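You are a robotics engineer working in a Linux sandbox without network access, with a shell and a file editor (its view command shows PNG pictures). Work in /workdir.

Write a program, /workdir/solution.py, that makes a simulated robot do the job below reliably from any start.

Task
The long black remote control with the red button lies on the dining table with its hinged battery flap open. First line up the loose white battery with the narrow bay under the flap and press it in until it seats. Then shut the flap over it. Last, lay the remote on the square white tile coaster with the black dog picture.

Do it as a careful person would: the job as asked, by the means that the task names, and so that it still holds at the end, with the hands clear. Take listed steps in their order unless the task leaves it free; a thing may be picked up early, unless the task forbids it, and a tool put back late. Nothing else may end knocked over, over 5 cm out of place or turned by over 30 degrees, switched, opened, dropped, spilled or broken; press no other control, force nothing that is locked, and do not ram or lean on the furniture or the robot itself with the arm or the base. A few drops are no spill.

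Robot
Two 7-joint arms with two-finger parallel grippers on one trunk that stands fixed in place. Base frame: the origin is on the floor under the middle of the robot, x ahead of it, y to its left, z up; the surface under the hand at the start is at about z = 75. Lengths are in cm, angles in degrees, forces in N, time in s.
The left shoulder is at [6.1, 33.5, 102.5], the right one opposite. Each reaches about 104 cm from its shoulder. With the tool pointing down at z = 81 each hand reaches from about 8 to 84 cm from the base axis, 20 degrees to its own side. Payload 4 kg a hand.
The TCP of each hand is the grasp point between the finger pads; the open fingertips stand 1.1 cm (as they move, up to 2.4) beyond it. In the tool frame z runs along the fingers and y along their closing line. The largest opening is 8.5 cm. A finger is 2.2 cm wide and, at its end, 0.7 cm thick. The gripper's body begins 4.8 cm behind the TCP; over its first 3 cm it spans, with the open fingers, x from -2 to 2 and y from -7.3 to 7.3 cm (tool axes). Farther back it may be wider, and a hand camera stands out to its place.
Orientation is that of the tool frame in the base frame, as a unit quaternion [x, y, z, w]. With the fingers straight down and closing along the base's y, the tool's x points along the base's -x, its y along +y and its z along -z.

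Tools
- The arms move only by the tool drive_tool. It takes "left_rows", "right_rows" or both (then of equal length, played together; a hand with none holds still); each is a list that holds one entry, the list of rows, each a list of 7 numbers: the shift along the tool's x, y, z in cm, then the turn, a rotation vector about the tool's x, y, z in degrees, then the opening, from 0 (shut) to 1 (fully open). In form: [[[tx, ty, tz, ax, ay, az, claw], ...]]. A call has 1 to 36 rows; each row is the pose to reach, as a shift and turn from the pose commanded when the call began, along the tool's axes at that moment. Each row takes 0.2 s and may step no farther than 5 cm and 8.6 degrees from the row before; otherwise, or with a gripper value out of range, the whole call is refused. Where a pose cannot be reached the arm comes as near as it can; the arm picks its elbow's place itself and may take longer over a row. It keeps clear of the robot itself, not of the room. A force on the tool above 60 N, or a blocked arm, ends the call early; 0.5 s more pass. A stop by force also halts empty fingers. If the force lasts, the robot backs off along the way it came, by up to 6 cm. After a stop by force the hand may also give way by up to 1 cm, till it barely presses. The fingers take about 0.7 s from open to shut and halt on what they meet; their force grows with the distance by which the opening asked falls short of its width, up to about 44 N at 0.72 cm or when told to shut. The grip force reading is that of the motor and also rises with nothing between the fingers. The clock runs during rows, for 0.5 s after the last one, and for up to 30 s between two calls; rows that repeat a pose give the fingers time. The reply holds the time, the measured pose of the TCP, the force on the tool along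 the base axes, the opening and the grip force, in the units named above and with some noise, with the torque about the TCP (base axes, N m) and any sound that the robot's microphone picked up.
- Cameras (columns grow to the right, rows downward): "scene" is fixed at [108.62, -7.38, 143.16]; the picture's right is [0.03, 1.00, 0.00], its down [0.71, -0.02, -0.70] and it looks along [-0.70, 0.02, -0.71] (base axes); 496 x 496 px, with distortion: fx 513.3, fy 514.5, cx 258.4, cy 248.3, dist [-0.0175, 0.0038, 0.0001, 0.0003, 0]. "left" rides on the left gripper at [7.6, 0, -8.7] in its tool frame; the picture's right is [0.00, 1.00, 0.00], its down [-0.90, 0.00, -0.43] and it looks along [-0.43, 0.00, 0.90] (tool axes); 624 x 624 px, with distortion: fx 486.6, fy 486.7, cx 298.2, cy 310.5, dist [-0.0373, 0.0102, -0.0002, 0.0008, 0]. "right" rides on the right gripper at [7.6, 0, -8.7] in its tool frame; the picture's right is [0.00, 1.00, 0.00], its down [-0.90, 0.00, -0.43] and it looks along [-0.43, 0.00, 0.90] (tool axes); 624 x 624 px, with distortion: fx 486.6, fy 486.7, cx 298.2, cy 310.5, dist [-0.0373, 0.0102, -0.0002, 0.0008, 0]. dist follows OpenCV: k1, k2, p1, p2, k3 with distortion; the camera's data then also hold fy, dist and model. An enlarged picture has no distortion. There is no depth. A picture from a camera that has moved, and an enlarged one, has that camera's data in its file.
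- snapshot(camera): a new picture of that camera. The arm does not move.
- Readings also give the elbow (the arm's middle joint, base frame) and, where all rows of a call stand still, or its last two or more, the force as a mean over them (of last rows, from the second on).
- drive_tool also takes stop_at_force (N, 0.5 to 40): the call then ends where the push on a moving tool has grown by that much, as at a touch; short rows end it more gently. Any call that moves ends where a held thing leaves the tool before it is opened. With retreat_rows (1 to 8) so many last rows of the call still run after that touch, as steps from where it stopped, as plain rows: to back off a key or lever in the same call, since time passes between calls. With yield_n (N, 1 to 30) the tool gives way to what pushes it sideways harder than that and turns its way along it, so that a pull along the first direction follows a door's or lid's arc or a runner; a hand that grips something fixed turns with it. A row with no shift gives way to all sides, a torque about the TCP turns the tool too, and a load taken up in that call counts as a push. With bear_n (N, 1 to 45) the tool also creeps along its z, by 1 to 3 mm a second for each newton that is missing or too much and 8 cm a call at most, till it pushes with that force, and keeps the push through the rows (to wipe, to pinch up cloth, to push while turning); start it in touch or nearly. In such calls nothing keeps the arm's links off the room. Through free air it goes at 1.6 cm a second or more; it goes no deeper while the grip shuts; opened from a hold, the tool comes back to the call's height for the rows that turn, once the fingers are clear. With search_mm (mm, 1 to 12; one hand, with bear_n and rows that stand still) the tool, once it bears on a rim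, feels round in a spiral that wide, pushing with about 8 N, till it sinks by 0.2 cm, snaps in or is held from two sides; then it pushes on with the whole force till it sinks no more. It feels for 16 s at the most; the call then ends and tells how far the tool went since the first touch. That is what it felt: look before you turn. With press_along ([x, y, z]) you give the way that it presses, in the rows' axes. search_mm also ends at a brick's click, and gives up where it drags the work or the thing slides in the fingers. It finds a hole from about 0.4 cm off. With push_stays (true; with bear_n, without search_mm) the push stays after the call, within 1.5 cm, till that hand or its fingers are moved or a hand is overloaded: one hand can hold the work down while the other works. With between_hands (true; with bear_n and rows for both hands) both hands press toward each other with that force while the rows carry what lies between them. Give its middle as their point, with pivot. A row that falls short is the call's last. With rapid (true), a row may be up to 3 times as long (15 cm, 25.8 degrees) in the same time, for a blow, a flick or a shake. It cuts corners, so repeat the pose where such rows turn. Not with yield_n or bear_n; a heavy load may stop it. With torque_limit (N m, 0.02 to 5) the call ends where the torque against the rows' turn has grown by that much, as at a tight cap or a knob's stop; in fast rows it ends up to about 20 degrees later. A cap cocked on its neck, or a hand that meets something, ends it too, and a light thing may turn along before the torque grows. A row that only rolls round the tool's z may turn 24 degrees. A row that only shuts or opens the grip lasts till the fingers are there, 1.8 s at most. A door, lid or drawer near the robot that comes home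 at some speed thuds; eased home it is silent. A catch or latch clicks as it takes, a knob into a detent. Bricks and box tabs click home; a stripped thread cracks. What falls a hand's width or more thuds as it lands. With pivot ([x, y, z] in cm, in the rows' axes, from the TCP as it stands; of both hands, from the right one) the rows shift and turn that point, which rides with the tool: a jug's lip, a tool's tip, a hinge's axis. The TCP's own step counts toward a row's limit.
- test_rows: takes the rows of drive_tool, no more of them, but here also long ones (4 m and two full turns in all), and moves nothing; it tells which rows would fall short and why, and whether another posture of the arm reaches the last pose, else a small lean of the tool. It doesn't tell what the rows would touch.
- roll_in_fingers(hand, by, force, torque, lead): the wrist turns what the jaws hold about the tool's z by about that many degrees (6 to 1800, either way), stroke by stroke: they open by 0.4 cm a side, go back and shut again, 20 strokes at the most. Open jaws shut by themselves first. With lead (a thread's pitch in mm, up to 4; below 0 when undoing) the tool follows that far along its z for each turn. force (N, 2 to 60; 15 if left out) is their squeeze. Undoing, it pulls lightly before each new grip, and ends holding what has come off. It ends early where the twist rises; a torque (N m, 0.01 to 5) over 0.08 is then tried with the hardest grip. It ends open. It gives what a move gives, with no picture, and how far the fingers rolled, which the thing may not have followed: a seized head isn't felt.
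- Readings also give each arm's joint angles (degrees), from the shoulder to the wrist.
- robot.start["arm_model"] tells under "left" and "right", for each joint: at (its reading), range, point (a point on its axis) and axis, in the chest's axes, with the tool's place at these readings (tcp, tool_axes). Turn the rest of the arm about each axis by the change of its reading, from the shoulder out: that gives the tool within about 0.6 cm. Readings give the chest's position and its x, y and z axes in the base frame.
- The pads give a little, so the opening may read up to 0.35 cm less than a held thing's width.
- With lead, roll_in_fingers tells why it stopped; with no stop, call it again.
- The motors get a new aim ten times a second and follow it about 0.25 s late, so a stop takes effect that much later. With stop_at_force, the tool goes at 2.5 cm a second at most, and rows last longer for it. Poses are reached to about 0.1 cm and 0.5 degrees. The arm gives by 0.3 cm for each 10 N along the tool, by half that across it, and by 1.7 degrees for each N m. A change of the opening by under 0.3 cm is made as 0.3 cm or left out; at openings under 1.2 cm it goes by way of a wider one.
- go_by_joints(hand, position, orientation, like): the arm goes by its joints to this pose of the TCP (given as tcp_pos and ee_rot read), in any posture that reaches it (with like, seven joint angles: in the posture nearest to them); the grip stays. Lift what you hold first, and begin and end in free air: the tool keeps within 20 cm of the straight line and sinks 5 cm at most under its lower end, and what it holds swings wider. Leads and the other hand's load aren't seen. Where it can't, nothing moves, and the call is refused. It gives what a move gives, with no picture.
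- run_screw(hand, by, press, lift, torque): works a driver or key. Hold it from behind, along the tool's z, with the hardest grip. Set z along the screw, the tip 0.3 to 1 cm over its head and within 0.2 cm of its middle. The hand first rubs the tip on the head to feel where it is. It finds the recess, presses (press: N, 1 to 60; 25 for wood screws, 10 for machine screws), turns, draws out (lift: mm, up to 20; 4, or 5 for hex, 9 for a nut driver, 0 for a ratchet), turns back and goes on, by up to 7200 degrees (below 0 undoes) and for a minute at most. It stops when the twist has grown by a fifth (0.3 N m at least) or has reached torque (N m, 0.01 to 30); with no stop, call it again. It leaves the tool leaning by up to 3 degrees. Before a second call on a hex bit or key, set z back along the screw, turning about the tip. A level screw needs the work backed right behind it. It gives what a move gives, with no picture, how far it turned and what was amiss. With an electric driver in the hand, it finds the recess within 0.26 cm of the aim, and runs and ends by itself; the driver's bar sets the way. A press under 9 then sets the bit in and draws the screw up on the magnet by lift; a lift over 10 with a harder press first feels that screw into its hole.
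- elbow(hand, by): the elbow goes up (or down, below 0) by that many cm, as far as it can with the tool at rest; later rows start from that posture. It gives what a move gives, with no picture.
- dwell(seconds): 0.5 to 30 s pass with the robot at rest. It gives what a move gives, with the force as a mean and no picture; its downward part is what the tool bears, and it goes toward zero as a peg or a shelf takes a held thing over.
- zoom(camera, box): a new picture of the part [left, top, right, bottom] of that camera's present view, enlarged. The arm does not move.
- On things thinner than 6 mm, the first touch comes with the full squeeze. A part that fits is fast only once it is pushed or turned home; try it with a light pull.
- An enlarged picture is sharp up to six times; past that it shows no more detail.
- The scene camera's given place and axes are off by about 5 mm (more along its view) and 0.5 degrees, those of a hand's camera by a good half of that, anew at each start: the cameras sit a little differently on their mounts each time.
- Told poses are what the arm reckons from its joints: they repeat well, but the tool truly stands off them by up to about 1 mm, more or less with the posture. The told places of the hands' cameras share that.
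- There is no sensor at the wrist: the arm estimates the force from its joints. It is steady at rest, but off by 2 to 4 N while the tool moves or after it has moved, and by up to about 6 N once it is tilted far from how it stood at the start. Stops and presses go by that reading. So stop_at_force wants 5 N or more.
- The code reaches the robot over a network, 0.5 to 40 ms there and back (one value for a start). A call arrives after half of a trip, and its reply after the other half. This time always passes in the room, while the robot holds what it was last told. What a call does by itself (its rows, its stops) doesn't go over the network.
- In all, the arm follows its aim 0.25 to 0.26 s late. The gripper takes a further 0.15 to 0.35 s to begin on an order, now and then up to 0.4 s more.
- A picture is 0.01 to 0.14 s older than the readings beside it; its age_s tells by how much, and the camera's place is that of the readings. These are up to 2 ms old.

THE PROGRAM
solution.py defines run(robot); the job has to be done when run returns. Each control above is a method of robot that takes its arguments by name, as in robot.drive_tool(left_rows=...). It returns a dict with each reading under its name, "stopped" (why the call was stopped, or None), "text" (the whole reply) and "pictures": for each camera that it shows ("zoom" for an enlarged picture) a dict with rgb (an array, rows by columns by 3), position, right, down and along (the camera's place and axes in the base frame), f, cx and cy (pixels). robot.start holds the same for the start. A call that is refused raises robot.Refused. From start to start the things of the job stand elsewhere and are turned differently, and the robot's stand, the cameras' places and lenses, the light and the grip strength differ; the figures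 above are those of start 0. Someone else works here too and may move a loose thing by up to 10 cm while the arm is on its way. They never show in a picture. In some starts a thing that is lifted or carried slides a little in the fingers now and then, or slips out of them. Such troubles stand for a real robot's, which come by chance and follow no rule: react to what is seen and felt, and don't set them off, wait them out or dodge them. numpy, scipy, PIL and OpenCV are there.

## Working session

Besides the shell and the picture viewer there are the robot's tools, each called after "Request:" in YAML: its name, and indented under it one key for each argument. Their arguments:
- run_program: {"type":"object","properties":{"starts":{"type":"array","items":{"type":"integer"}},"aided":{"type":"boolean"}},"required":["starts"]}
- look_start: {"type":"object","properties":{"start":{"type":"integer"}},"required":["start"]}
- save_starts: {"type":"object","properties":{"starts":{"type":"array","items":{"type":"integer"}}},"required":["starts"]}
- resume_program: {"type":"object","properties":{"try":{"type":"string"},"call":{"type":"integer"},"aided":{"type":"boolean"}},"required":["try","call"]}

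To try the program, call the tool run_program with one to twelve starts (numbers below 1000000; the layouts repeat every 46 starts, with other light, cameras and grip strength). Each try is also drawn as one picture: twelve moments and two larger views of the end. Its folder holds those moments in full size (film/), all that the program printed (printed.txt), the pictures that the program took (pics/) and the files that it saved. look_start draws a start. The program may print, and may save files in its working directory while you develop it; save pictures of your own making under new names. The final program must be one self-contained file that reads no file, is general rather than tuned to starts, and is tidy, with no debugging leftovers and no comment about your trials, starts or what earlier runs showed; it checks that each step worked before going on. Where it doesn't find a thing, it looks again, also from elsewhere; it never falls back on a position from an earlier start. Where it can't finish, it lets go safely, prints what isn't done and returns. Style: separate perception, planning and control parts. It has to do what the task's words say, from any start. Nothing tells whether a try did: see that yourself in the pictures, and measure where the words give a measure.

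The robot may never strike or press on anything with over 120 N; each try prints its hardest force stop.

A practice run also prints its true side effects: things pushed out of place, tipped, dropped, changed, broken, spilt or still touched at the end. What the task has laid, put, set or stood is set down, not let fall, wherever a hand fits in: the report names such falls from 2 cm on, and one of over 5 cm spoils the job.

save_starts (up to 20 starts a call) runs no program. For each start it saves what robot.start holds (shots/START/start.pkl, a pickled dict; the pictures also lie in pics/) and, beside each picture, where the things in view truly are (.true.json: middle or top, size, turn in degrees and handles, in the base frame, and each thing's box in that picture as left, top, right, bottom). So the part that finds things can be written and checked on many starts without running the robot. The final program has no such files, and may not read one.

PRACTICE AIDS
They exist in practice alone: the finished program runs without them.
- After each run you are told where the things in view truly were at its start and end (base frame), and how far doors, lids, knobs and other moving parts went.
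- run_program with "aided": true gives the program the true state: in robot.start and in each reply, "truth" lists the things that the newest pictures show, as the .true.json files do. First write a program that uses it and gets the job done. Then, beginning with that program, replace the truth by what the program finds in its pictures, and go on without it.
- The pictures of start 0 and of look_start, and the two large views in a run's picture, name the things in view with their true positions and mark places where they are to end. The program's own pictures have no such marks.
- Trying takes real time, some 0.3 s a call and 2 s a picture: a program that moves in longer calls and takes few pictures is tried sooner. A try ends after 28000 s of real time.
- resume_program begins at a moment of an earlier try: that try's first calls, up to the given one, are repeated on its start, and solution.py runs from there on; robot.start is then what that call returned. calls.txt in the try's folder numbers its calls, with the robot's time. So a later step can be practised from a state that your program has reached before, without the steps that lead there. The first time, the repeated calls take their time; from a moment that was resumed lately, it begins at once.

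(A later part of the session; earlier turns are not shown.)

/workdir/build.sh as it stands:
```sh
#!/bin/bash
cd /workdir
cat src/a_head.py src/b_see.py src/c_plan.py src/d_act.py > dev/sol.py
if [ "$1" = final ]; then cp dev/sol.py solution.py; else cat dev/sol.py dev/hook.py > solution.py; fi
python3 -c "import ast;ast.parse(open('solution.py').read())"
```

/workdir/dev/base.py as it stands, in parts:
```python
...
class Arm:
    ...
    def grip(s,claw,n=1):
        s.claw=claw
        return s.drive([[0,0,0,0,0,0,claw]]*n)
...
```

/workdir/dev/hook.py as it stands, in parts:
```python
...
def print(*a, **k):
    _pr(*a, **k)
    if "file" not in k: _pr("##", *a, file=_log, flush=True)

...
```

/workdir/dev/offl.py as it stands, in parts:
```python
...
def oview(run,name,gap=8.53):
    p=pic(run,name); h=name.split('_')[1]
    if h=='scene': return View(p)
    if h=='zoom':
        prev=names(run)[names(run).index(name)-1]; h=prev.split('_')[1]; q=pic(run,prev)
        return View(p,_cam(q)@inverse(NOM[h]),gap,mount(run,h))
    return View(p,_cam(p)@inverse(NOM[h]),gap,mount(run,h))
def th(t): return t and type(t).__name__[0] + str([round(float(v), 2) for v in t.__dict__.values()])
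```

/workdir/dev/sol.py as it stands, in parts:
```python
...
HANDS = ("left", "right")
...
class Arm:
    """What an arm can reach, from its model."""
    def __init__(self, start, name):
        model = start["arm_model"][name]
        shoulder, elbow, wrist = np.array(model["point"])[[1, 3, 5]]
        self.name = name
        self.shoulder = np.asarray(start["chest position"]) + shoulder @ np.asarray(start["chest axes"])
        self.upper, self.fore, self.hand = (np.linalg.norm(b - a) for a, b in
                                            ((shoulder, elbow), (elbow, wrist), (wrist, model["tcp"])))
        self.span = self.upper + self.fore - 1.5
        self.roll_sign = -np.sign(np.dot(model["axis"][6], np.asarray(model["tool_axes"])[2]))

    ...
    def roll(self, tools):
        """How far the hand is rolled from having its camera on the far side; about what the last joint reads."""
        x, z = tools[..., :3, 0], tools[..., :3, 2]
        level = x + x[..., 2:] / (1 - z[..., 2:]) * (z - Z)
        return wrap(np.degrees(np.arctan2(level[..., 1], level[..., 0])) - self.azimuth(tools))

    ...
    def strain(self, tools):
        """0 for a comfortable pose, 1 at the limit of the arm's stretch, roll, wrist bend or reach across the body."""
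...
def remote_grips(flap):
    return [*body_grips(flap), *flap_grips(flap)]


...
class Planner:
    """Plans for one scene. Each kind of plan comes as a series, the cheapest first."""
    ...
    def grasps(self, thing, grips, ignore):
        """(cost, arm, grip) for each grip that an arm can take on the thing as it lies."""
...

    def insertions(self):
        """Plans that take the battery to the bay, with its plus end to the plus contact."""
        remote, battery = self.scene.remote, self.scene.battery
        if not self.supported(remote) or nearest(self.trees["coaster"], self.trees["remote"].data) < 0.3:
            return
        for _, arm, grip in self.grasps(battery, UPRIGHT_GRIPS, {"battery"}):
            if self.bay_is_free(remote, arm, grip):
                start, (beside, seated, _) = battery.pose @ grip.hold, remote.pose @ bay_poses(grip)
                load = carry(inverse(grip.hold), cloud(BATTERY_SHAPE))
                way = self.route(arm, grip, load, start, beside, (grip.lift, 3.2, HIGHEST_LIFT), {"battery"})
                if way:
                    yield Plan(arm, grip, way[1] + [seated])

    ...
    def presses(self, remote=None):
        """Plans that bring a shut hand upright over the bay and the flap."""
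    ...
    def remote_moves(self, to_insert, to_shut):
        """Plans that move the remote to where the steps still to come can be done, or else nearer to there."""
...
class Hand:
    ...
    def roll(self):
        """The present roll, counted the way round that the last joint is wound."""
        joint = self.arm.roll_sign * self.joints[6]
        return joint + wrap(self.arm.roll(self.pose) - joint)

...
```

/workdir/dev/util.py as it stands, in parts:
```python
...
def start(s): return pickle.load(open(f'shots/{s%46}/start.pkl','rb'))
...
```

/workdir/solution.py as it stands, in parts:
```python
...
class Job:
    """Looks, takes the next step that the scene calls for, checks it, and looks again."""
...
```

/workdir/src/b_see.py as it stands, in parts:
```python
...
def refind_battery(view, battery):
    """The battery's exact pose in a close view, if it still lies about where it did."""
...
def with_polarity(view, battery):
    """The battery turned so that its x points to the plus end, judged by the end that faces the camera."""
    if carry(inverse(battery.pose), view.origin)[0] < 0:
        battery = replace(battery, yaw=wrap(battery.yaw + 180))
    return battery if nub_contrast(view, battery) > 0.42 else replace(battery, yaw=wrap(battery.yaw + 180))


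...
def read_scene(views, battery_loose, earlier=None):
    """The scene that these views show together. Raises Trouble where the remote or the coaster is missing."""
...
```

```bash
cd /workdir; ls runs/023_start115 runs/023_start115/pics | head -80; cat runs/023_start115/printed.txt; cut -c1-160 runs/023_start115/calls.txt | head -120; cat dev/offl.py dev/hook.py dev/util.py
```

```text
runs/023_start115:
calls.txt
film
film.png
pics
printed.txt
solution.py

runs/023_start115/pics:
000_left.json
000_left.png
000_right.json
000_right.png
000_scene.json
000_scene.png
004_left.json
004_left.png
008_left.json
008_left.png
012_right.json
012_right.png
016_right.json
016_right.png
017_scene.json
017_scene.png
023_left.json
023_left.png
024_zoom.json
024_zoom.png
048_left.json
048_left.png
050_left.json
050_left.png
067_left.json
067_left.png
071_left.json
071_left.png
075_right.json
075_right.png
079_right.json
079_right.png
080_scene.json
080_scene.png
085_left.json
085_left.png
086_zoom.json
086_zoom.png
106_left.json
106_left.png
108_left.json
108_left.png
124_left.json
124_left.png
127_left.json
127_left.png
131_right.json
131_right.png
134_right.json
134_right.png
135_scene.json
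135_scene.png
140_left.json
140_left.png
141_zoom.json
141_zoom.png
160_left.json
160_left.png
162_left.json
162_left.png
177_left.json
177_left.png
180_left.json
180_left.png
184_right.json
184_right.png
187_right.json
187_right.png
188_scene.json
188_scene.png
192_left.json
Moving the battery with the left hand.
Moving the battery with the left hand.
Moving the battery with the left hand.
Trouble: no way to go on is in sight.
Trouble: no way to go on is in sight.
Trouble: no way to go on is in sight.
Not done: seat the battery; shut the flap; lay the remote control on the coaster
1 5.4 s drive_tool
2 8.3 s drive_tool
3 8.4 s snapshot
4 13.8 s drive_tool
5 15.3 s drive_tool
6 15.3 s snapshot
7 20.7 s drive_tool
8 23.5 s drive_tool
9 23.6 s snapshot
10 28.9 s drive_tool
11 30.5 s drive_tool
12 30.5 s snapshot
13 30.6 s snapshot
14 36.1 s test_rows
15 41.4 s drive_tool
16 43.6 s drive_tool
17 43.6 s snapshot
18 43.7 s zoom
19 45.4 s drive_tool
20 50.8 s drive_tool
21 52.1 s drive_tool
22 52.7 s test_rows
23 52.7 s test_rows
24 52.8 s test_rows
25 52.9 s test_rows
26 52.9 s test_rows
27 53.0 s test_rows
28 53.1 s test_rows
29 53.1 s test_rows
30 53.2 s test_rows
31 53.3 s test_rows
32 53.3 s test_rows
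33 53.4 s test_rows
34 53.8 s test_rows
35 53.8 s test_rows
36 53.9 s test_rows
37 54.0 s test_rows
38 59.9 s drive_tool
39 61.6 s drive_tool
40 61.7 s snapshot
41 63.8 s drive_tool
42 63.9 s snapshot
43 66.4 s drive_tool
44 68.0 s drive_tool
45 69.5 s drive_tool
46 70.7 s drive_tool
47 72.2 s drive_tool
48 74.8 s drive_tool
49 77.9 s drive_tool
50 79.2 s drive_tool
51 81.4 s drive_tool
52 83.5 s drive_tool
53 85.0 s drive_tool
54 87.4 s drive_tool
55 87.4 s snapshot
56 92.8 s drive_tool
57 94.3 s drive_tool
58 94.4 s snapshot
59 99.7 s drive_tool
60 101.3 s drive_tool
61 101.3 s snapshot
62 106.7 s drive_tool
63 108.2 s drive_tool
64 108.2 s snapshot
65 108.3 s snapshot
66 113.5 s test_rows
67 118.8 s drive_tool
68 120.4 s drive_tool
69 120.4 s snapshot
70 120.5 s zoom
71 122.0 s drive_tool
72 127.4 s drive_tool
73 127.8 s test_rows
74 127.9 s test_rows
75 128.0 s test_rows
76 128.0 s test_rows
77 128.1 s test_rows
78 128.2 s test_rows
79 128.3 s test_rows
80 128.3 s test_rows
81 128.4 s test_rows
82 128.5 s test_rows
83 128.5 s test_rows
84 128.6 s test_rows
85 129.0 s test_rows
86 134.9 s drive_tool
87 136.5 s drive_tool
88 136.5 s snapshot
89 138.7 s drive_tool
90 138.7 s snapshot
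91 141.3 s drive_tool
92 143.0 s drive_tool
93 145.1 s drive_tool
94 146.2 s drive_tool
95 147.8 s drive_tool
96 149.9 s drive_tool
97 153.5 s drive_tool
98 155.0 s drive_tool
99 157.4 s drive_tool
100 159.3 s drive_tool
101 160.8 s drive_tool
102 163.2 s drive_tool
103 163.2 s snapshot
104 168.6 s drive_tool
105 170.1 s drive_tool
106 170.2 s snapshot
107 175.5 s drive_tool
108 177.1 s drive_tool
109 177.1 s snapshot
110 182.5 s drive_tool
111 184.0 s drive_tool
112 184.0 s snapshot
113 184.1 s snapshot
114 189.2 s test_rows
115 194.5 s drive_tool
116 196.1 s drive_tool
117 196.1 s snapshot
118 196.2 s zoom
119 197.7 s drive_tool
120 203.1 s drive_tool
from util import *
def _cam(p):
    C=np.eye(4); R=np.array([p['right'],p['down'],p['along']],float).T; U,_,V=np.linalg.svd(R); C[:3,:3]=U@V; C[:3,3]=p['position']; return C
_d=start(0); NOM={h:inverse(tool_of(_d,h))@_cam(_d['pictures'][h]) for h in HANDS}
def pic(run,name):
    p=json.load(open(f'runs/{run}/pics/{name}.json')); p['rgb']=np.array(Image.open(f'runs/{run}/pics/{name}.png').convert('RGB')); return p
_M={}
def mount(run,h):
    if (run,h) not in _M:
        p=pic(run,'000_'+h); _M[run,h]=camera_mount(View(p,_cam(p)@inverse(NOM[h]),8.5))
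    return _M[run,h]
def names(run): return sorted((x.split('/')[-1][:-4] for x in glob.glob(f'runs/{run}/pics/*.png')),key=lambda n:int(n.split('_')[0]))
def oview(run,name,gap=8.53):
    p=pic(run,name); h=name.split('_')[1]
    if h=='scene': return View(p)
    if h=='zoom':
        prev=names(run)[names(run).index(name)-1]; h=prev.split('_')[1]; q=pic(run,prev)
        return View(p,_cam(q)@inverse(NOM[h]),gap,mount(run,h))
    return View(p,_cam(p)@inverse(NOM[h]),gap,mount(run,h))
def th(t): return t and type(t).__name__[0] + str([round(float(v), 2) for v in t.__dict__.values()])


# ---------------- development hooks (not part of the final program) ----------------
import pickle as _pk, time as _tm
_N = [0]; _T = {}
def _truth(o):
    t = o.get("truth")
    if t:
        for x in (t["things"] if isinstance(t, dict) else t): _T[x["name"]] = x
def _brief():
    return {k[-6:]: (t["centre"], t.get("yaw"), t.get("tilt")) if "now" not in t else t["now"] for k, t in _T.items() if k in ("battery", "remote control", "remote control battery flap", "tile coaster")}
_log = open("log.txt", "w")
def _say(*a): print(*a, file=_log, flush=True)
_vinit = View.__init__
def _v(self, picture, tool=None, gap=None, mount=None):
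    _vinit(self, picture, tool, gap, mount); _N[0] += 1; self.n = _N[0]
    _pk.dump((picture, tool, gap, mount), open(f"v{self.n:03d}.pkl", "wb"))
View.__init__ = _v
_look = Hand.look
def _l(self, *a):
    v = _look(self, *a); _say("  look", v.n, self.name, _brief(), carry(inverse(self.pose), _LAST[0]["pictures"][self.name]["position"]).round(2)); return v
Hand.look = _l
_drive = Hand.drive
def _d(self, poses, **o):
    r = _drive(self, poses, **o); q = self.reading; h = self.name
    _say(f"  t={q['t']} {h[0]} n={len(poses)} { {k: v for k, v in o.items() if k != 'press_along'} } p={q[h+'_tcp_pos']} err={(self.pose[:3,3]-poses[-1][:3,3]).round(2)} {turned_by(self.pose, poses[-1]):.1f} F={q[h+'_ft_force']} gap={self.gap} g={q[h+'_gripper_force']} tip={self.tip_height:.2f} j={[round(x) for x in q[h+'_joint angles']]}",
         [k[:90] + (": " + str(q[k])[:150]) for k in q if not k.startswith(("left_", "right_", "chest")) and "allow" not in k and k not in ("t", "text", "stopped", "truth", "pictures")] or "")
    return r
Hand.drive = _d
def _wrap(name, fmt):
    f = globals()[name]
    def g(*a, **k):
        r = f(*a, **k); _say("   ", name, fmt(a, r)); return r
    globals()[name] = g
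def _th(t): return t and type(t).__name__[0] + str([round(float(v), 2) for v in t.__dict__.values()])
_wrap("read_scene", lambda a, r: f"{_th(r.remote)} {_th(r.battery)} {_th(r.coaster)} views {[v.n for v in a[0]]}")
_wrap("nub_contrast", lambda a, r: round(r, 3))
_wrap("battery_in_hand", lambda a, r: f"{r[0][:3,3].round(2)} pitch {np.degrees(np.arcsin(r[0][2,0])):.1f} m{r[1].match:.2f} s{r[1].seen:.2f}")
_ft = fit_thing
def _close(name):
    f = globals()[name]
    def g(*a, **k):
        def spy(*b, **kk):
            t, fit = _ft(*b, **kk); _say("   ", name, a[0].n, _th(t), f"m{fit.match:.2f} s{fit.seen:.2f}"); return t, fit
        globals()["fit_thing"] = spy
        try: return f(*a, **k)
        finally: globals()["fit_thing"] = _ft
    globals()[name] = g
for _n in ("refind_remote", "refind_battery", "battery_in_bay"): _close(_n)
_cf = Hand.can_follow
def _c(self, w):
    r = _cf(self, w)
    if not r: _say("   refused plan", self.name, [p[:3, 3].round(1).tolist() for p in w], [round(float(self.arm.roll(p))) for p in w])
    return r
Hand.can_follow = _c
_begin = Job.begin
def _b(self, plan, *a):
    _say("PLAN", plan.arm.name, plan.grip.name, _th(plan.goal) if hasattr(plan.goal, "x") else plan.goal, [p[:3, 3].round(1).tolist() for p in plan.route]); return _begin(self, plan, *a)
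Job.begin = _b
_pr = print
def print(*a, **k):
    _pr(*a, **k)
    if "file" not in k: _pr("##", *a, file=_log, flush=True)

_LAST = [None]
class _Spy:
    def __init__(s, r): s._r = r
    def __getattr__(s, k): return getattr(s._r, k)
    def test_rows(s, **k):
        o = s._r.test_rows(**k)
        if any("fall short" in x for x in o): _say("   test_rows", len(list(k.values())[0][0]), o["text"][:420].replace("\n", " | "))
        return o
    def snapshot(s, **k):
        o = s._r.snapshot(**k); _T.clear(); _truth(o); _LAST[0] = o; return o
_run = run
def run(robot):
    t = _tm.process_time()
    try: _run(_Spy(robot))
    finally: _say("cpu", round(_tm.process_time() - t))
import sys; sys.path.insert(0,'dev')
from sol import *
import pickle, json, time, glob
from PIL import Image
def draw(im,view,shape,col=(0,255,0),k=1):
    for part in shape:
        h=cv2.convexHull(np.clip((view.project(part)+0.5)*k-0.5,-1e4,1e4).astype('f4'))
        cv2.polylines(im,[np.round(h*8).astype('i4')],True,col,1,cv2.LINE_AA,3)
def gam(a,g=0.6): return (255*(a/255.)**g).astype('u1').copy()
def tool_of(d,h):
    T=np.eye(4); T[:3,:3]=Rotation.from_quat(d[h+'_ee_rot']).as_matrix(); T[:3,3]=d[h+'_tcp_pos']; return T
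def tool_p(p):
    T=np.eye(4); T[:3,:3]=p['R']; T[:3,3]=p['tcp']; return T
def start(s): return pickle.load(open(f'shots/{s%46}/start.pkl','rb'))
def true_things(s):
    th={}
    for c in ['scene','left','right']:
        for t in json.load(open(f'shots/{s%46}/pics/000_{c}.true.json'))['things']: th[t['name']]=t
    r,b,c=th['remote control'],th['battery'],th['tile coaster']
    return Remote(*r["centre"][:2],r["yaw"]),Battery(*b['centre'][:2],b['yaw']),Coaster(*c['centre'][:2],c['yaw'])
def start_mount(s,h):
    d=start(s); return camera_mount(View(d['pictures'][h],tool_of(d,h),d[h+'_finger_gap']))
def start_views(s):
    d=start(s)
    return [View(d['pictures'][h],tool_of(d,h),8.5,start_mount(s,h)) for h in HANDS]+[View(d['pictures']['scene'])]
def survey_views(s):
    out=[]
    for h in HANDS:
        p=pickle.load(open(f'runs/012_start{s}/survey_{h}.pkl','rb'))
        out.append(View(p,tool_p(p),p['gap'],camera_mount(View(p,tool_p(p),p['gap']))))
    return out+[View(pickle.load(open(f'runs/012_start{s}/survey_scene.pkl','rb')))]
SS=[2,3,5,8,9,11,12,17,22,25,27,29]
def vload(run,n):
    p,t,g,m=pickle.load(open(f'runs/{run}/v{n:03d}.pkl','rb')); return View(p,t,g,m)
def sheet(ims,cols,out,size=None):
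    if size: ims=[cv2.resize(i,(size,size),interpolation=cv2.INTER_AREA) for i in ims]
    while len(ims)%cols: ims.append(np.zeros_like(ims[0]))
    Image.fromarray(np.vstack([np.hstack(ims[k:k+cols]) for k in range(0,len(ims),cols)])).save(out)
```

```bash
cd /workdir; cat > dev/t_115.py <<'EOF'
from offl import *
run='023_start115'
views=[oview(run,n) for n in ['004_left','008_left','012_right','016_right','017_scene']]
sc=read_scene(views,True,None)
print(th(sc.remote),th(sc.battery),th(sc.coaster))
d=pickle.load(open('shots/115/start.pkl','rb'))
arms=[Arm(d,h) for h in HANDS]
print([ (a.shoulder.round(1),a.span) for a in arms], d['chest position'])
print([ (a.shoulder.round(1),a.span) for a in [Arm(start(23),h) for h in HANDS]])
z=oview(run,'024_zoom'); b=with_polarity(z,refind_battery(z,sc.battery)); sc=replace(sc,battery=b); print(th(b))
pickle.dump(sc,open('dev/sc115.pkl','wb'))
pl=Planner(arms,sc,Counter(),0.5)
print('insertions',[ (p.arm.name,p.grip.name) for p in pl.insertions()], 'presses',len(pl.presses()))
print([(round(c,2),a.name,g.name) for c,a,g in pl.grasps(sc.remote,remote_grips(round(sc.remote.flap/3)*3),{'remote'})])
for p in itertools.islice(pl.remote_moves(True,True),40):
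    R=np.array(p.route)
    print(p.arm.name,p.grip.name,th(p.goal),p.arm.strain(R).round(2),p.arm.roll(R).round())
EOF
cd /workdir; python3 dev/t_115.py 2>&1 | cut -c1-400
```

```text
R[70.35, 9.2, 289.36, 0.0, 0.0, 0.0, 116.75] B[73.49, 20.25, -0.38, 0.0, 0.0, 0.0] C[59.95, -14.86, 78.04, 0.0, 0.0, 0.0]
[(array([  6.4,  32.6, 102.5]), np.float64(72.03269196186378)), (array([  6. , -33.6, 102.5]), np.float64(72.02086608805094))] [-0.02, -0.02, 102.48]
[(array([  5.8,  33.5, 102.5]), np.float64(72.01842400376279)), (array([  5.9, -33.5, 102.5]), np.float64(72.03102570621652))]
B[73.27, 20.32, -0.36, 0.0, 0.0, 0.0]
insertions [('left', ('battery', 0, 0, 0))] presses 1
[(np.float64(0.63), 'left', ('body', 6.5, 90, 15)), (np.float64(0.81), 'left', ('body', -2.3, 90, 42)), (np.float64(0.83), 'right', ('body', -2.3, 90, 42)), (np.float64(0.9), 'left', ('body', 3.0, 90, 0)), (np.float64(1.01), 'right', ('body', -2.3, 90, 54)), (np.float64(1.04), 'left', ('body', -2.3, 90, 54)), (np.float64(1.5), 'left', ('flap', 1, 45)), (np.float64(1.61), 'left', ('flap', 1, 35)), 
left ('body', 6.5, 90, 15) R[69.0, 37.0, 345.0, 0.0, 0.0, 0.0, 116.75] [0.35 0.38 0.   0.04 0.04] [40. 40. 24. 73. 73.]
left ('body', 6.5, 90, 15) R[67.0, 11.0, 255.0, 0.0, 0.0, 0.0, 116.75] [0.35 0.38 0.07 0.   0.  ] [40. 40. 23.  5.  5.]
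left ('body', 6.5, 90, 15) R[69.0, 37.0, 330.0, 0.0, 0.0, 0.0, 116.75] [0.35 0.38 0.   0.   0.  ] [40. 40. 25. 57. 57.]
left ('body', 6.5, 90, 15) R[67.0, 7.0, 240.0, 0.0, 0.0, 0.0, 116.75] [0.35 0.38 0.12 0.03 0.01] [40. 40. 17. -7. -7.]
left ('body', 6.5, 90, 15) R[71.0, 37.0, 345.0, 0.0, 0.0, 0.0, 116.75] [0.35 0.38 0.   0.07 0.04] [40. 40. 24. 73. 73.]
left ('body', 6.5, 90, 15) R[65.0, 33.0, 345.0, 0.0, 0.0, 0.0, 116.75] [0.35 0.41 0.   0.09 0.09] [40. 40. 60. 76. 76.]
left ('body', 6.5, 90, 15) R[69.0, 37.0, 0.0, 0.0, 0.0, 0.0, 116.75] [0.35 0.38 0.   0.25 0.25] [40. 40. 24. 88. 88.]
left ('body', 6.5, 90, 15) R[69.0, 39.0, 330.0, 0.0, 0.0, 0.0, 116.75] [0.35 0.38 0.   0.   0.  ] [40. 40. 23. 56. 56.]
left ('body', 6.5, 90, 15) R[65.0, 3.0, 225.0, 0.0, 0.0, 0.0, 116.75] [0.35 0.38 0.04 0.03 0.03] [ 40.  40.  11. -19. -19.]
left ('body', 6.5, 90, 15) R[63.0, 35.0, 345.0, 0.0, 0.0, 0.0, 116.75] [0.35 0.38 0.   0.06 0.06] [40. 40. 59. 74. 74.]
left ('body', -2.3, 90, 42) R[65.0, 35.0, 345.0, 0.0, 0.0, 0.0, 116.75] [0.27 0.27 0.15 0.38 0.38] [57. 57. 79. 97. 97.]
left ('body', -2.3, 90, 42) R[69.0, 37.0, 330.0, 0.0, 0.0, 0.0, 116.75] [0.27 0.27 0.08 0.11 0.11] [57. 57. 68. 78. 78.]
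left ('body', 6.5, 90, 15) R[71.0, 37.0, 0.0, 0.0, 0.0, 0.0, 116.75] [0.35 0.38 0.   0.25 0.25] [40. 40. 24. 88. 88.]
left ('body', -2.3, 90, 42) R[67.0, 11.0, 255.0, 0.0, 0.0, 0.0, 116.75] [0.27 0.27 0.14 0.   0.  ] [57. 57. 34.  7.  7.]
left ('body', 3.0, 90, 0) R[69.0, 37.0, 345.0, 0.0, 0.0, 0.0, 116.75] [0.83 0.86 0.17 0.04 0.  ] [38. 38. 23. 68. 68.]
left ('body', 6.5, 90, 15) R[67.0, 9.0, 225.0, 0.0, 0.0, 0.0, 116.75] [0.35 0.38 0.02 0.   0.  ] [ 40.  40.   8. -24. -24.]
left ('body', 6.5, 90, 15) R[63.0, 3.0, 225.0, 0.0, 0.0, 0.0, 116.75] [0.35 0.38 0.   0.05 0.05] [ 40.  40.  11. -18. -18.]
left ('body', -2.3, 90, 42) R[67.0, 7.0, 240.0, 0.0, 0.0, 0.0, 116.75] [0.27 0.27 0.11 0.   0.  ] [ 57.  57.  25. -11. -11.]
left ('body', 6.5, 90, 15) R[67.0, 31.0, 330.0, 0.0, 0.0, 0.0, 116.75] [0.35 0.38 0.   0.   0.  ] [40. 40. 28. 63. 63.]
left ('body', 6.5, 90, 15) R[63.0, 33.0, 0.0, 0.0, 0.0, 0.0, 116.75] [0.35 0.38 0.   0.31 0.31] [40. 40. 68. 92. 92.]
left ('body', 6.5, 90, 15) R[63.0, 3.0, 240.0, 0.0, 0.0, 0.0, 116.75] [0.35 0.38 0.   0.06 0.06] [40. 40. 19. -2. -2.]
left ('body', 6.5, 90, 15) R[63.0, 27.0, 345.0, 0.0, 0.0, 0.0, 116.75] [0.35 0.38 0.   0.18 0.18] [40. 40. 63. 83. 83.]
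left ('body', 3.0, 90, 0) R[69.0, 37.0, 330.0, 0.0, 0.0, 0.0, 116.75] [0.83 0.86 0.23 0.12 0.09] [38. 38. 24. 54. 54.]
right ('body', -2.3, 90, 54) R[63.0, 35.0, 345.0, 0.0, 0.0, 0.0, 116.75] [0.37 0.37 0.05 0.32 0.32] [-22. -22.  48.  35.  35.]
left ('body', 3.0, 90, 0) R[65.0, 33.0, 345.0, 0.0, 0.0, 0.0, 116.75] [0.83 0.86 0.04 0.03 0.03] [38. 38. 56. 72. 72.]
right ('body', -2.3, 90, 54) R[65.0, 35.0, 345.0, 0.0, 0.0, 0.0, 116.75] [0.37 0.37 0.32 0.3  0.3 ] [-22. -22.   8.  37.  37.]
left ('body', -2.3, 90, 42) R[65.0, 3.0, 225.0, 0.0, 0.0, 0.0, 116.75] [0.27 0.27 0.09 0.   0.  ] [ 57.  57.  16. -28. -28.]
right ('body', -2.3, 90, 42) R[63.0, 7.0, 345.0, 0.0, 0.0, 0.0, 116.75] [0.33 0.33 0.08 0.   0.  ] [-21. -21.  19.  56.  56.]
left ('body', -2.3, 90, 42) R[69.0, 35.0, 330.0, 0.0, 0.0, 0.0, 116.75] [0.27 0.27 0.11 0.14 0.14] [57. 57. 69. 80. 80.]
left ('body', -2.3, 90, 42) R[69.0, 39.0, 330.0, 0.0, 0.0, 0.0, 116.75] [0.27 0.27 0.06 0.08 0.08] [57. 57. 67. 76. 76.]
right ('body', -2.3, 90, 42) R[63.0, 27.0, 345.0, 0.0, 0.0, 0.0, 116.75] [0.33 0.33 0.05 0.25 0.25] [-21. -21.  48.  39.  39.]
left ('body', -2.3, 90, 42) R[63.0, 35.0, 345.0, 0.0, 0.0, 0.0, 116.75] [0.27 0.27 0.55 0.39 0.39] [ 57.  57. 108.  97.  97.]
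left ('body', 6.5, 90, 15) R[61.0, 9.0, 345.0, 0.0, 0.0, 0.0, 116.75] [0.35 0.38 0.01 0.43 0.43] [ 40.  40.  71. 100. 100.]
right ('body', -2.3, 90, 42) R[61.0, 9.0, 345.0, 0.0, 0.0, 0.0, 116.75] [0.33 0.33 0.11 0.   0.  ] [-21. -21.  17.  53.  53.]
left ('body', -2.3, 90, 42) R[69.0, 37.0, 315.0, 0.0, 0.0, 0.0, 116.75] [0.27 0.27 0.05 0.   0.  ] [57. 57. 60. 60. 60.]
left ('body', 6.5, 90, 15) R[69.0, 41.0, 330.0, 0.0, 0.0, 0.0, 116.75] [0.35 0.38 0.   0.   0.  ] [40. 40. 22. 54. 54.]
left ('body', 3.0, 90, 0) R[69.0, 37.0, 0.0, 0.0, 0.0, 0.0, 116.75] [0.83 0.86 0.   0.19 0.19] [38. 38. 13. 83. 83.]
left ('body', -2.3, 90, 42) R[67.0, 9.0, 225.0, 0.0, 0.0, 0.0, 116.75] [0.27 0.27 0.   0.   0.  ] [ 57.  57.  12. -36. -36.]
left ('body', -2.3, 90, 42) R[63.0, 3.0, 225.0, 0.0, 0.0, 0.0, 116.75] [0.27 0.27 0.1  0.   0.  ] [ 57.  57.  17. -27. -27.]
left ('body', -2.3, 90, 42) R[71.0, 37.0, 345.0, 0.0, 0.0, 0.0, 116.75] [0.27 0.27 0.09 0.33 0.33] [57. 57. 76. 93. 93.]
```

View /workdir/runs/023_start115/pics/017_scene.png

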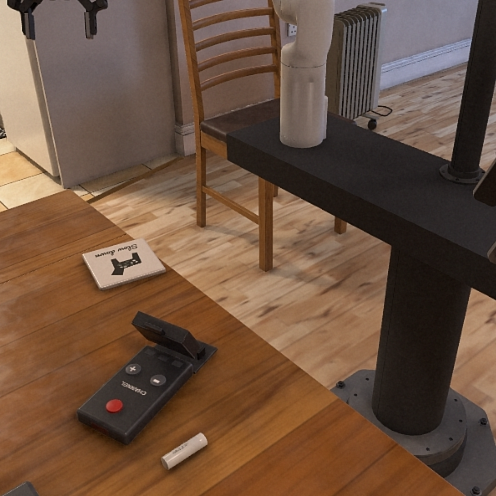

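```bash
cd /workdir; cat dev/mkscen.py; cat dev/lg.py; cut -c1-100 runs/023_start121/calls.txt | wc -l; cat runs/023_start121/printed.txt; ls runs/023_start121/pics | grep png | tr '\n' ' '
```

```text
# python3 dev/mkscen.py file.py  start:scenario ...  -> appends a scenario table (keyed by layout) and file.py to solution.py
import sys; sys.path.insert(0,'dev')
from util import true_things
tab=[((true_things(int(a.split(':')[0]))[0].x,true_things(int(a.split(':')[0]))[0].y,true_things(int(a.split(':')[0]))[2].y),eval(a.split(':',1)[1])) for a in sys.argv[2:]]
open('solution.py','a').write(f'''
_TAB={tab!r}; _S=[None]
_rs0=read_scene
def read_scene(*a):
    r=_rs0(*a)
    if _S[0] is None:
        _S[0]=min(_TAB,key=lambda e:np.linalg.norm(np.subtract(e[0],(r.remote.x,r.remote.y,r.coaster.y))))[1]; _say("SCENARIO",_S[0])
    return r
'''+open(sys.argv[1]).read())
import sys,re
# compact log viewer: python3 dev/lg.py run_dir [t0 t1]
f=sys.argv[1]; t0=float(sys.argv[2]) if len(sys.argv)>2 else 0; t1=float(sys.argv[3]) if len(sys.argv)>3 else 1e9
t=0; last=None
for l in open(f+'/log.txt'):
    l=l.rstrip()
    m=re.match(r'\s+t=([\d.]+)',l)
    if m:
        t=float(m.group(1))
        tip=float(re.search(r'tip=(-?[\d.]+)',l).group(1))
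        if tip>12 and "['" not in l and '["' not in l: continue
        l=re.sub(r' j=\[[^\]]*\]','',l); l=re.sub(r' g=[\d.]+','',l); l=l.replace("{} ",'').replace("'stop_at_force': ",'sf').replace('the force on the tool changed by as much as was asked; the command','FORCE')
        l=re.sub(r'FORCE.*?True"','FORCE"',l); l=re.sub(r'err=\[([^\]]*)\]',lambda m:'e=%.2f'%sum(float(x)**2 for x in m.group(1).split())**.5,l)
        l=l[:200]
    elif l.startswith('  look'):
        tr=re.sub(r' \[[^\[]*\]$','',l[l.index('{'):]) if '{' in l else ''
        tr=re.sub(r"[' ()]",'',tr)
        if tr==last or tr=='{}': continue
        last=tr; l=' '.join(l.split()[:3])+' '+tr
    if t0<=t<=t1: print(l[:230])
132
Moving the remote control with the right hand.
Putting the battery into the bay with the left hand.
Shutting the flap with the right hand.
Laying the remote control on the coaster with the right hand.
Done: the battery is seated, the flap is shut and the remote control lies on the coaster.
000_left.png 000_right.png 000_scene.png 004_right.png 008_right.png 012_left.png 016_left.png 017_scene.png 023_left.png 024_zoom.png 034_right.png 036_right.png 052_right.png 056_right.png 060_left.png 064_left.png 065_scene.png 070_left.png 072_left.png 079_right.png 080_scene.png 082_left.png 084_left.png 096_left.png 099_left.png 103_right.png 106_right.png 107_scene.png 110_right.png 122_right.png 125_right.png 129_left.png 132_left.png 133_scene.png 136_right.png 138_right.png 151_right.png 155_right.png 158_left.png 162_left.png 163_scene.png 
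```

```bash
cd /workdir; cat > dev/scen_diag.py <<'EOF'

_ch = Job.choose
def _choose(self, plans):
    r = _ch(self, plans)
    if _S[0] == 'stop' and self.oriented is not None:
        _S.append(1)
        if len(_S) > 3: raise SystemExit
    return r
Job.choose = _choose
_run2 = run
def run(robot):
    try: _run2(robot)
    except SystemExit: pass
EOF
./build.sh; python3 dev/mkscen.py dev/scen_diag.py "23:'stop'" "29:'none'"; tail -30 solution.py
```

```text
        if any("fall short" in x for x in o): _say("   test_rows", len(list(k.values())[0][0]), o["text"][:420].replace("\n", " | "))
        return o
    def snapshot(s, **k):
        o = s._r.snapshot(**k); _T.clear(); _truth(o); _LAST[0] = o; return o
_run = run
def run(robot):
    t = _tm.process_time()
    try: _run(_Spy(robot))
    finally: _say("cpu", round(_tm.process_time() - t))

_TAB=[((70.2, 9.0, -14.9), 'stop'), ((69.0, -9.8, -33.9), 'none')]; _S=[None]
_rs0=read_scene
def read_scene(*a):
    r=_rs0(*a)
    if _S[0] is None:
        _S[0]=min(_TAB,key=lambda e:np.linalg.norm(np.subtract(e[0],(r.remote.x,r.remote.y,r.coaster.y))))[1]; _say("SCENARIO",_S[0])
    return r

_ch = Job.choose
def _choose(self, plans):
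    r = _ch(self, plans)
    if _S[0] == 'stop' and self.oriented is not None:
        _S.append(1)
        if len(_S) > 3: raise SystemExit
    return r
Job.choose = _choose
_run2 = run
def run(robot):
    try: _run2(robot)
    except SystemExit: pass
```

Request:
run_program:
  starts: [115,121]
  aided: true

```text
start 115: the program ran to its end; ended at 54 s after 37 calls; force stops 0; side effects: none; picture: runs/025_start115/film.png
truly, at the start (base frame, cm): remote control middle [70.2, 9.0, 76.0], turned -70.0 degrees; remote control battery flap middle [67.5, 8.0, 80.2], turned to 118.0 degrees (shut 0.0, open 125.0); tile coaster middle [60.2, -14.9, 75.4], turned -12.0 degrees; battery middle [73.1, 20.0, 75.7], turned 180.0 degrees; remote control channel down button middle [70.4, 11.0, 77.2], slid to -0.0 (shut 0.0, open 0.2); remote control channel up button middle [71.6, 7.6, 77.2], slid to -0.0 (shut 0.0, open 0.2); remote control power button middle [76.0, 11.1, 77.2], slid to -0.0 (shut 0.0, open 0.2)
truly, at the end (base frame, cm): remote control middle [70.2, 9.0, 76.0], turned -70.0 degrees; remote control battery flap middle [67.5, 8.0, 80.2], turned to 118.0 degrees (shut 0.0, open 125.0); tile coaster middle [60.2, -14.9, 75.4], turned -12.0 degrees; battery middle [73.1, 20.0, 75.7], turned 180.0 degrees; remote control channel down button middle [70.4, 11.0, 77.2], slid to -0.0 (shut 0.0, open 0.2); remote control power button middle [76.0, 11.1, 77.2], slid to -0.0 (shut 0.0, open 0.2); remote control channel up button middle [71.6, 7.6, 77.2], slid to -0.0 (shut 0.0, open 0.2)
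truly, parts that move: remote control battery flap turns from 0 (shut) to 125 (open) degrees: 118 at the start, 118 to 118 on the way, 118 at the end; remote control channel down button slides from 0 (shut) to 2 (open) mm: -0 at the start, -0 to -0 on the way, -0 at the end; remote control channel up button slides from 0 (shut) to 2 (open) mm: -0 at the start, -0 to -0 on the way, -0 at the end; remote control power button slides from 0 (shut) to 2 (open) mm: -0 at the start, -0 to -0 on the way, -0 at the end; front charger bay slides from 0 (shut) to 0 (open) mm: -0 at the start, -0 to -0 on the way, -0 at the end; back charger bay slides from 0 (shut) to 0 (open) mm: -0 at the start, -0 to -0 on the way, -0 at the end; lighter switch slides from 0 (shut) to 10 (open) mm: 0 at the start, 0 to 0 on the way, 0 at the end; battery tester test button slides from 0 (shut) to 2 (open) mm: -0 at the start, -0 to -0 on the way, -0 at the end

start 121: the program ran to its end; ended at 311 s after 134 calls; force stops 0; side effects: none; picture: runs/025_start121/film.png
truly, at the start (base frame, cm): remote control middle [69.0, -9.7, 76.0], turned 55.0 degrees; remote control battery flap middle [71.3, -11.4, 80.2], turned to 118.0 degrees (shut 0.0, open 125.0); tile coaster middle [64.2, -33.9, 75.4], turned -157.0 degrees; remote control channel down button middle [67.3, -10.7, 77.2], slid to -0.0 (shut 0.0, open 0.2); remote control power button middle [63.9, -6.1, 77.2], slid to -0.0 (shut 0.0, open 0.2); remote control channel up button middle [69.4, -7.8, 77.2], slid to -0.0 (shut 0.0, open 0.2); battery middle [73.1, 15.0, 75.7], turned -180.0 degrees
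truly, at the end (base frame, cm): remote control middle [64.4, -33.8, 76.8], turned 160.0 degrees; remote control battery flap middle [66.9, -27.1, 77.6], turned to -0.0 degrees (shut 0.0, open 125.0); tile coaster middle [64.2, -33.9, 75.4], turned -157.0 degrees; remote control power button middle [62.3, -39.6, 78.0], slid to -0.0 (shut 0.0, open 0.2); remote control channel up button middle [62.5, -33.9, 78.0], slid to -0.0 (shut 0.0, open 0.2); remote control channel down button middle [65.8, -35.2, 78.0], slid to -0.0 (shut 0.0, open 0.2); battery middle [66.7, -27.8, 76.9], turned 160.0 degrees; battery tester test button middle [84.6, 53.0, 77.2], slid to -0.0 (shut 0.0, open 0.2)
truly, parts that move: remote control battery flap turns from 0 (shut) to 125 (open) degrees: 118 at the start, -0 to 123.4 on the way, -0 at the end; remote control channel down button slides from 0 (shut) to 2 (open) mm: -0 at the start, -0 to -0 on the way, -0 at the end; remote control power button slides from 0 (shut) to 2 (open) mm: -0 at the start, -0 to -0 on the way, -0 at the end; remote control channel up button slides from 0 (shut) to 2 (open) mm: -0 at the start, -0 to -0 on the way, -0 at the end; battery tester test button slides from 0 (shut) to 2 (open) mm: -0 at the start, -0 to -0 on the way, -0 at the end; front charger bay slides from 0 (shut) to 0 (open) mm: -0 at the start, -0 to -0 on the way, -0 at the end; back charger bay slides from 0 (shut) to 0 (open) mm: -0 at the start, -0 to -0 on the way, -0 at the end; lighter switch slides from 0 (shut) to 10 (open) mm: 0 at the start, 0 to 0 on the way, 0 at the end
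Moving the remote control with the right hand.
Putting the battery into the bay with the left hand.
Shutting the flap with the left hand.
Laying the remote control on the coaster with the right hand.
Done: the battery is seated, the flap is shut and the remote control lies on the coaster.
```

```bash
cd /workdir; tail -40 runs/025_start115/log.txt | cut -c1-520 | head -24; echo; grep -n "PLAN" runs/025_start121/log.txt | cut -c1-300
```

```text
PLAN left ('look', 180, 8, 180, 45) None [[66.1, 19.8, 83.2]]
  t=41.7 l n=24 {} p=[65.1, 21.37, 96.69] err=[ 0.01 -0.03 -0.01] 0.4 F=[-0.5, 0.4, 0.9] gap=8.5 g=0.0 tip=20.32 j=[164, -34, 129, 104, 81, 46, -92] 
  t=43.8 l n=8 {} p=[66.16, 19.76, 83.17] err=[ 0.02 -0.06 -0.  ] 0.5 F=[-0.1, -1.0, 1.0] gap=8.5 g=0.1 tip=6.78 j=[164, -53, 132, 116, 128, 48, -121] 
  look 10 left {'ontrol': ([70.2, 9.0, 76.0], -70.0, 0), 'y flap': 118.0, 'oaster': ([60.2, -14.9, 75.4], -12.0, 0), 'attery': ([73.1, 20.0, 75.7], 180.0, 0)} [ 7.63 -0.02 -8.6 ]
    refind_battery 10 B[73.13, 19.89, -0.38, 0.0, 0.0, 0.0] m0.97 s1.00
    nub_contrast 0.754
  t=45.7 l n=6 {} p=[66.07, 19.71, 96.09] err=[-0.09 -0.05  0.09] 0.0 F=[0.0, -0.8, 1.2] gap=8.5 g=0.2 tip=19.70 j=[160, -35, 128, 111, 98, 37, -98] 
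  t=51.1 l n=24 {} p=[54.49, 37.28, 103.57] err=[-0.03  0.08 -0.09] 0.2 F=[0.4, -1.0, 1.3] gap=8.5 g=0.2 tip=27.30 j=[126, -27, 126, 88, 6, 65, -121] 
  t=52.4 l n=4 {} p=[53.99, 37.89, 103.99] err=[-0.01 -0.11 -0.01] 0.3 F=[0.1, -0.6, 0.3] gap=8.5 g=0.0 tip=27.72 j=[121, -25, 125, 92, 2, 61, -122] 
   test_rows 17 left hand would fall short: row 6, 7, 8, 9, 10, 11, 12, 16, 17 (row 6: joint 1 at its end (1 is at the shoulder); short by 2.6 cm and 9.0 degrees; another posture of the arm reaches the last pose)
   refused plan left [[76.0, 10.8, 77.2], [76.0, 10.8, 79.7], [70.3, 5.0, 79.7], [64.6, -0.9, 79.7], [64.6, -0.9, 77.2]] [41, 41, -5, -50, -50]
   test_rows 17 left hand would fall short: row 6, 7, 8, 9, 10, 11 (row 6: joint 1 at its end (1 is at the shoulder); short by 2.6 cm and 9.0 degrees; another posture of the arm reaches the last pose)
   refused plan left [[76.0, 10.8, 77.2], [76.0, 10.8, 79.7], [68.5, 5.9, 79.7], [61.0, 0.9, 79.7], [61.0, 0.9, 77.2]] [41, 41, -14, -67, -67]
   test_rows 17 left hand would fall short: row 6, 7, 8, 9, 10, 11 (row 6: joint 1 at its end (1 is at the shoulder); short by 2.6 cm and 9.0 degrees; another posture of the arm reaches the last pose)
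   refused plan left [[76.0, 10.8, 77.2], [76.0, 10.8, 79.7], [68.5, 6.9, 79.7], [61.0, 2.9, 79.7], [61.0, 2.9, 77.2]] [41, 41, -15, -68, -68]
   test_rows 17 left hand would fall short: row 6, 7, 8, 9, 10, 11 (row 6: joint 1 at its end (1 is at the shoulder); short by 2.6 cm and 9.0 degrees; another posture of the arm reaches the last pose)
   refused plan left [[76.0, 10.8, 77.2], [76.0, 10.8, 79.7], [68.5, 7.9, 79.7], [61.0, 4.9, 79.7], [61.0, 4.9, 77.2]] [41, 41, -15, -70, -70]
   test_rows 18 left hand would fall short: row 7, 8, 9, 10, 11, 12 (row 7: joint 1 at its end (1 is at the shoulder); short by 4.2 cm and 15.0 degrees; another posture of the arm reaches the last pose)
   refused plan left [[67.1, 7.7, 77.3], [67.1, 7.7, 79.8], [64.6, 8.0, 79.8], [62.1, 8.2, 79.8], [62.1, 8.2, 77.3]] [57, 57, -7, -70, -70]
   test_rows 17 left hand would fall short: row 6, 7, 8, 9, 10, 11 (row 6: joint 1 at its end (1 is at the shoulder); short by 2.6 cm and 9.0 degrees; another posture of the arm reaches the last pose)
   refused plan left [[76.0, 10.8, 77.2], [76.0, 10.8, 79.7], [67.5, 5.9, 79.7], [59.0, 0.9, 79.7], [59.0, 0.9, 77.2]] [41, 41, -13, -66, -66]
   test_rows 19 left hand would fall short: row 6, 7, 8, 9, 10, 11, 12, 18, 19 (row 6: joint 1 at its end (1 is at the shoulder); short by 2.6 cm and 9.0 degrees; another posture of the arm reaches the last pose)
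   refused plan left [[76.0, 10.8, 77.2], [76.0, 10.8, 79.7], [69.7, 5.0, 79.7], [63.4, -0.9, 79.7], [63.4, -0.9, 77.2]] [41, 41, -22, -81, -81]
   test_rows 17 left hand would fall short: row 6, 7, 8, 9, 10, 11 (row 6: joint 1 at its end (1 is at the shoulder); short by 2.6 cm and 9.0 degrees; another posture of the arm reaches the last pose)

15:PLAN left ('look', 180, 11, 180, 45) None [[63.2, 14.9, 83.2]]
25:PLAN right ('body', 1.0, -90, 15) R[61.0, 1.0, 165.0, 0.0, 0.0, 0.0, 116.36] [[68.1, -8.8, 77.2], [68.1, -8.8, 79.7], [64.4, -4.6, 79.7], [60.6, -0.4, 79.7], [60.6, -0.4, 77.2]]
54:PLAN left ('battery', 180, 0, 0) None [[73.1, 15.0, 77.8], [73.1, 15.0, 79.3], [68.5, 12.8, 79.5], [63.9, 10.6, 79.7], [63.9, 10.6, 79.7], [62.9, 7.3, 78.1]]
96:PLAN left ('press', 90) 90 [[60.6, -1.1, 88.2], [60.6, -1.1, 83.2], [62.5, 5.6, 83.4], [63.1, 7.6, 79.7], [62.9, 7.0, 79.2], [62.9, 7.0, 87.4]]
123:PLAN right ('body', 1.0, -90, 0) R[64.41, -33.87, 160.0, 0.8, 0.0, 0.0, 0.0] [[60.9, -0.2, 76.9], [60.9, -0.2, 80.2], [68.5, -17.0, 80.2], [64.1, -34.8, 80.2], [64.1, -34.8, 77.7]]
```

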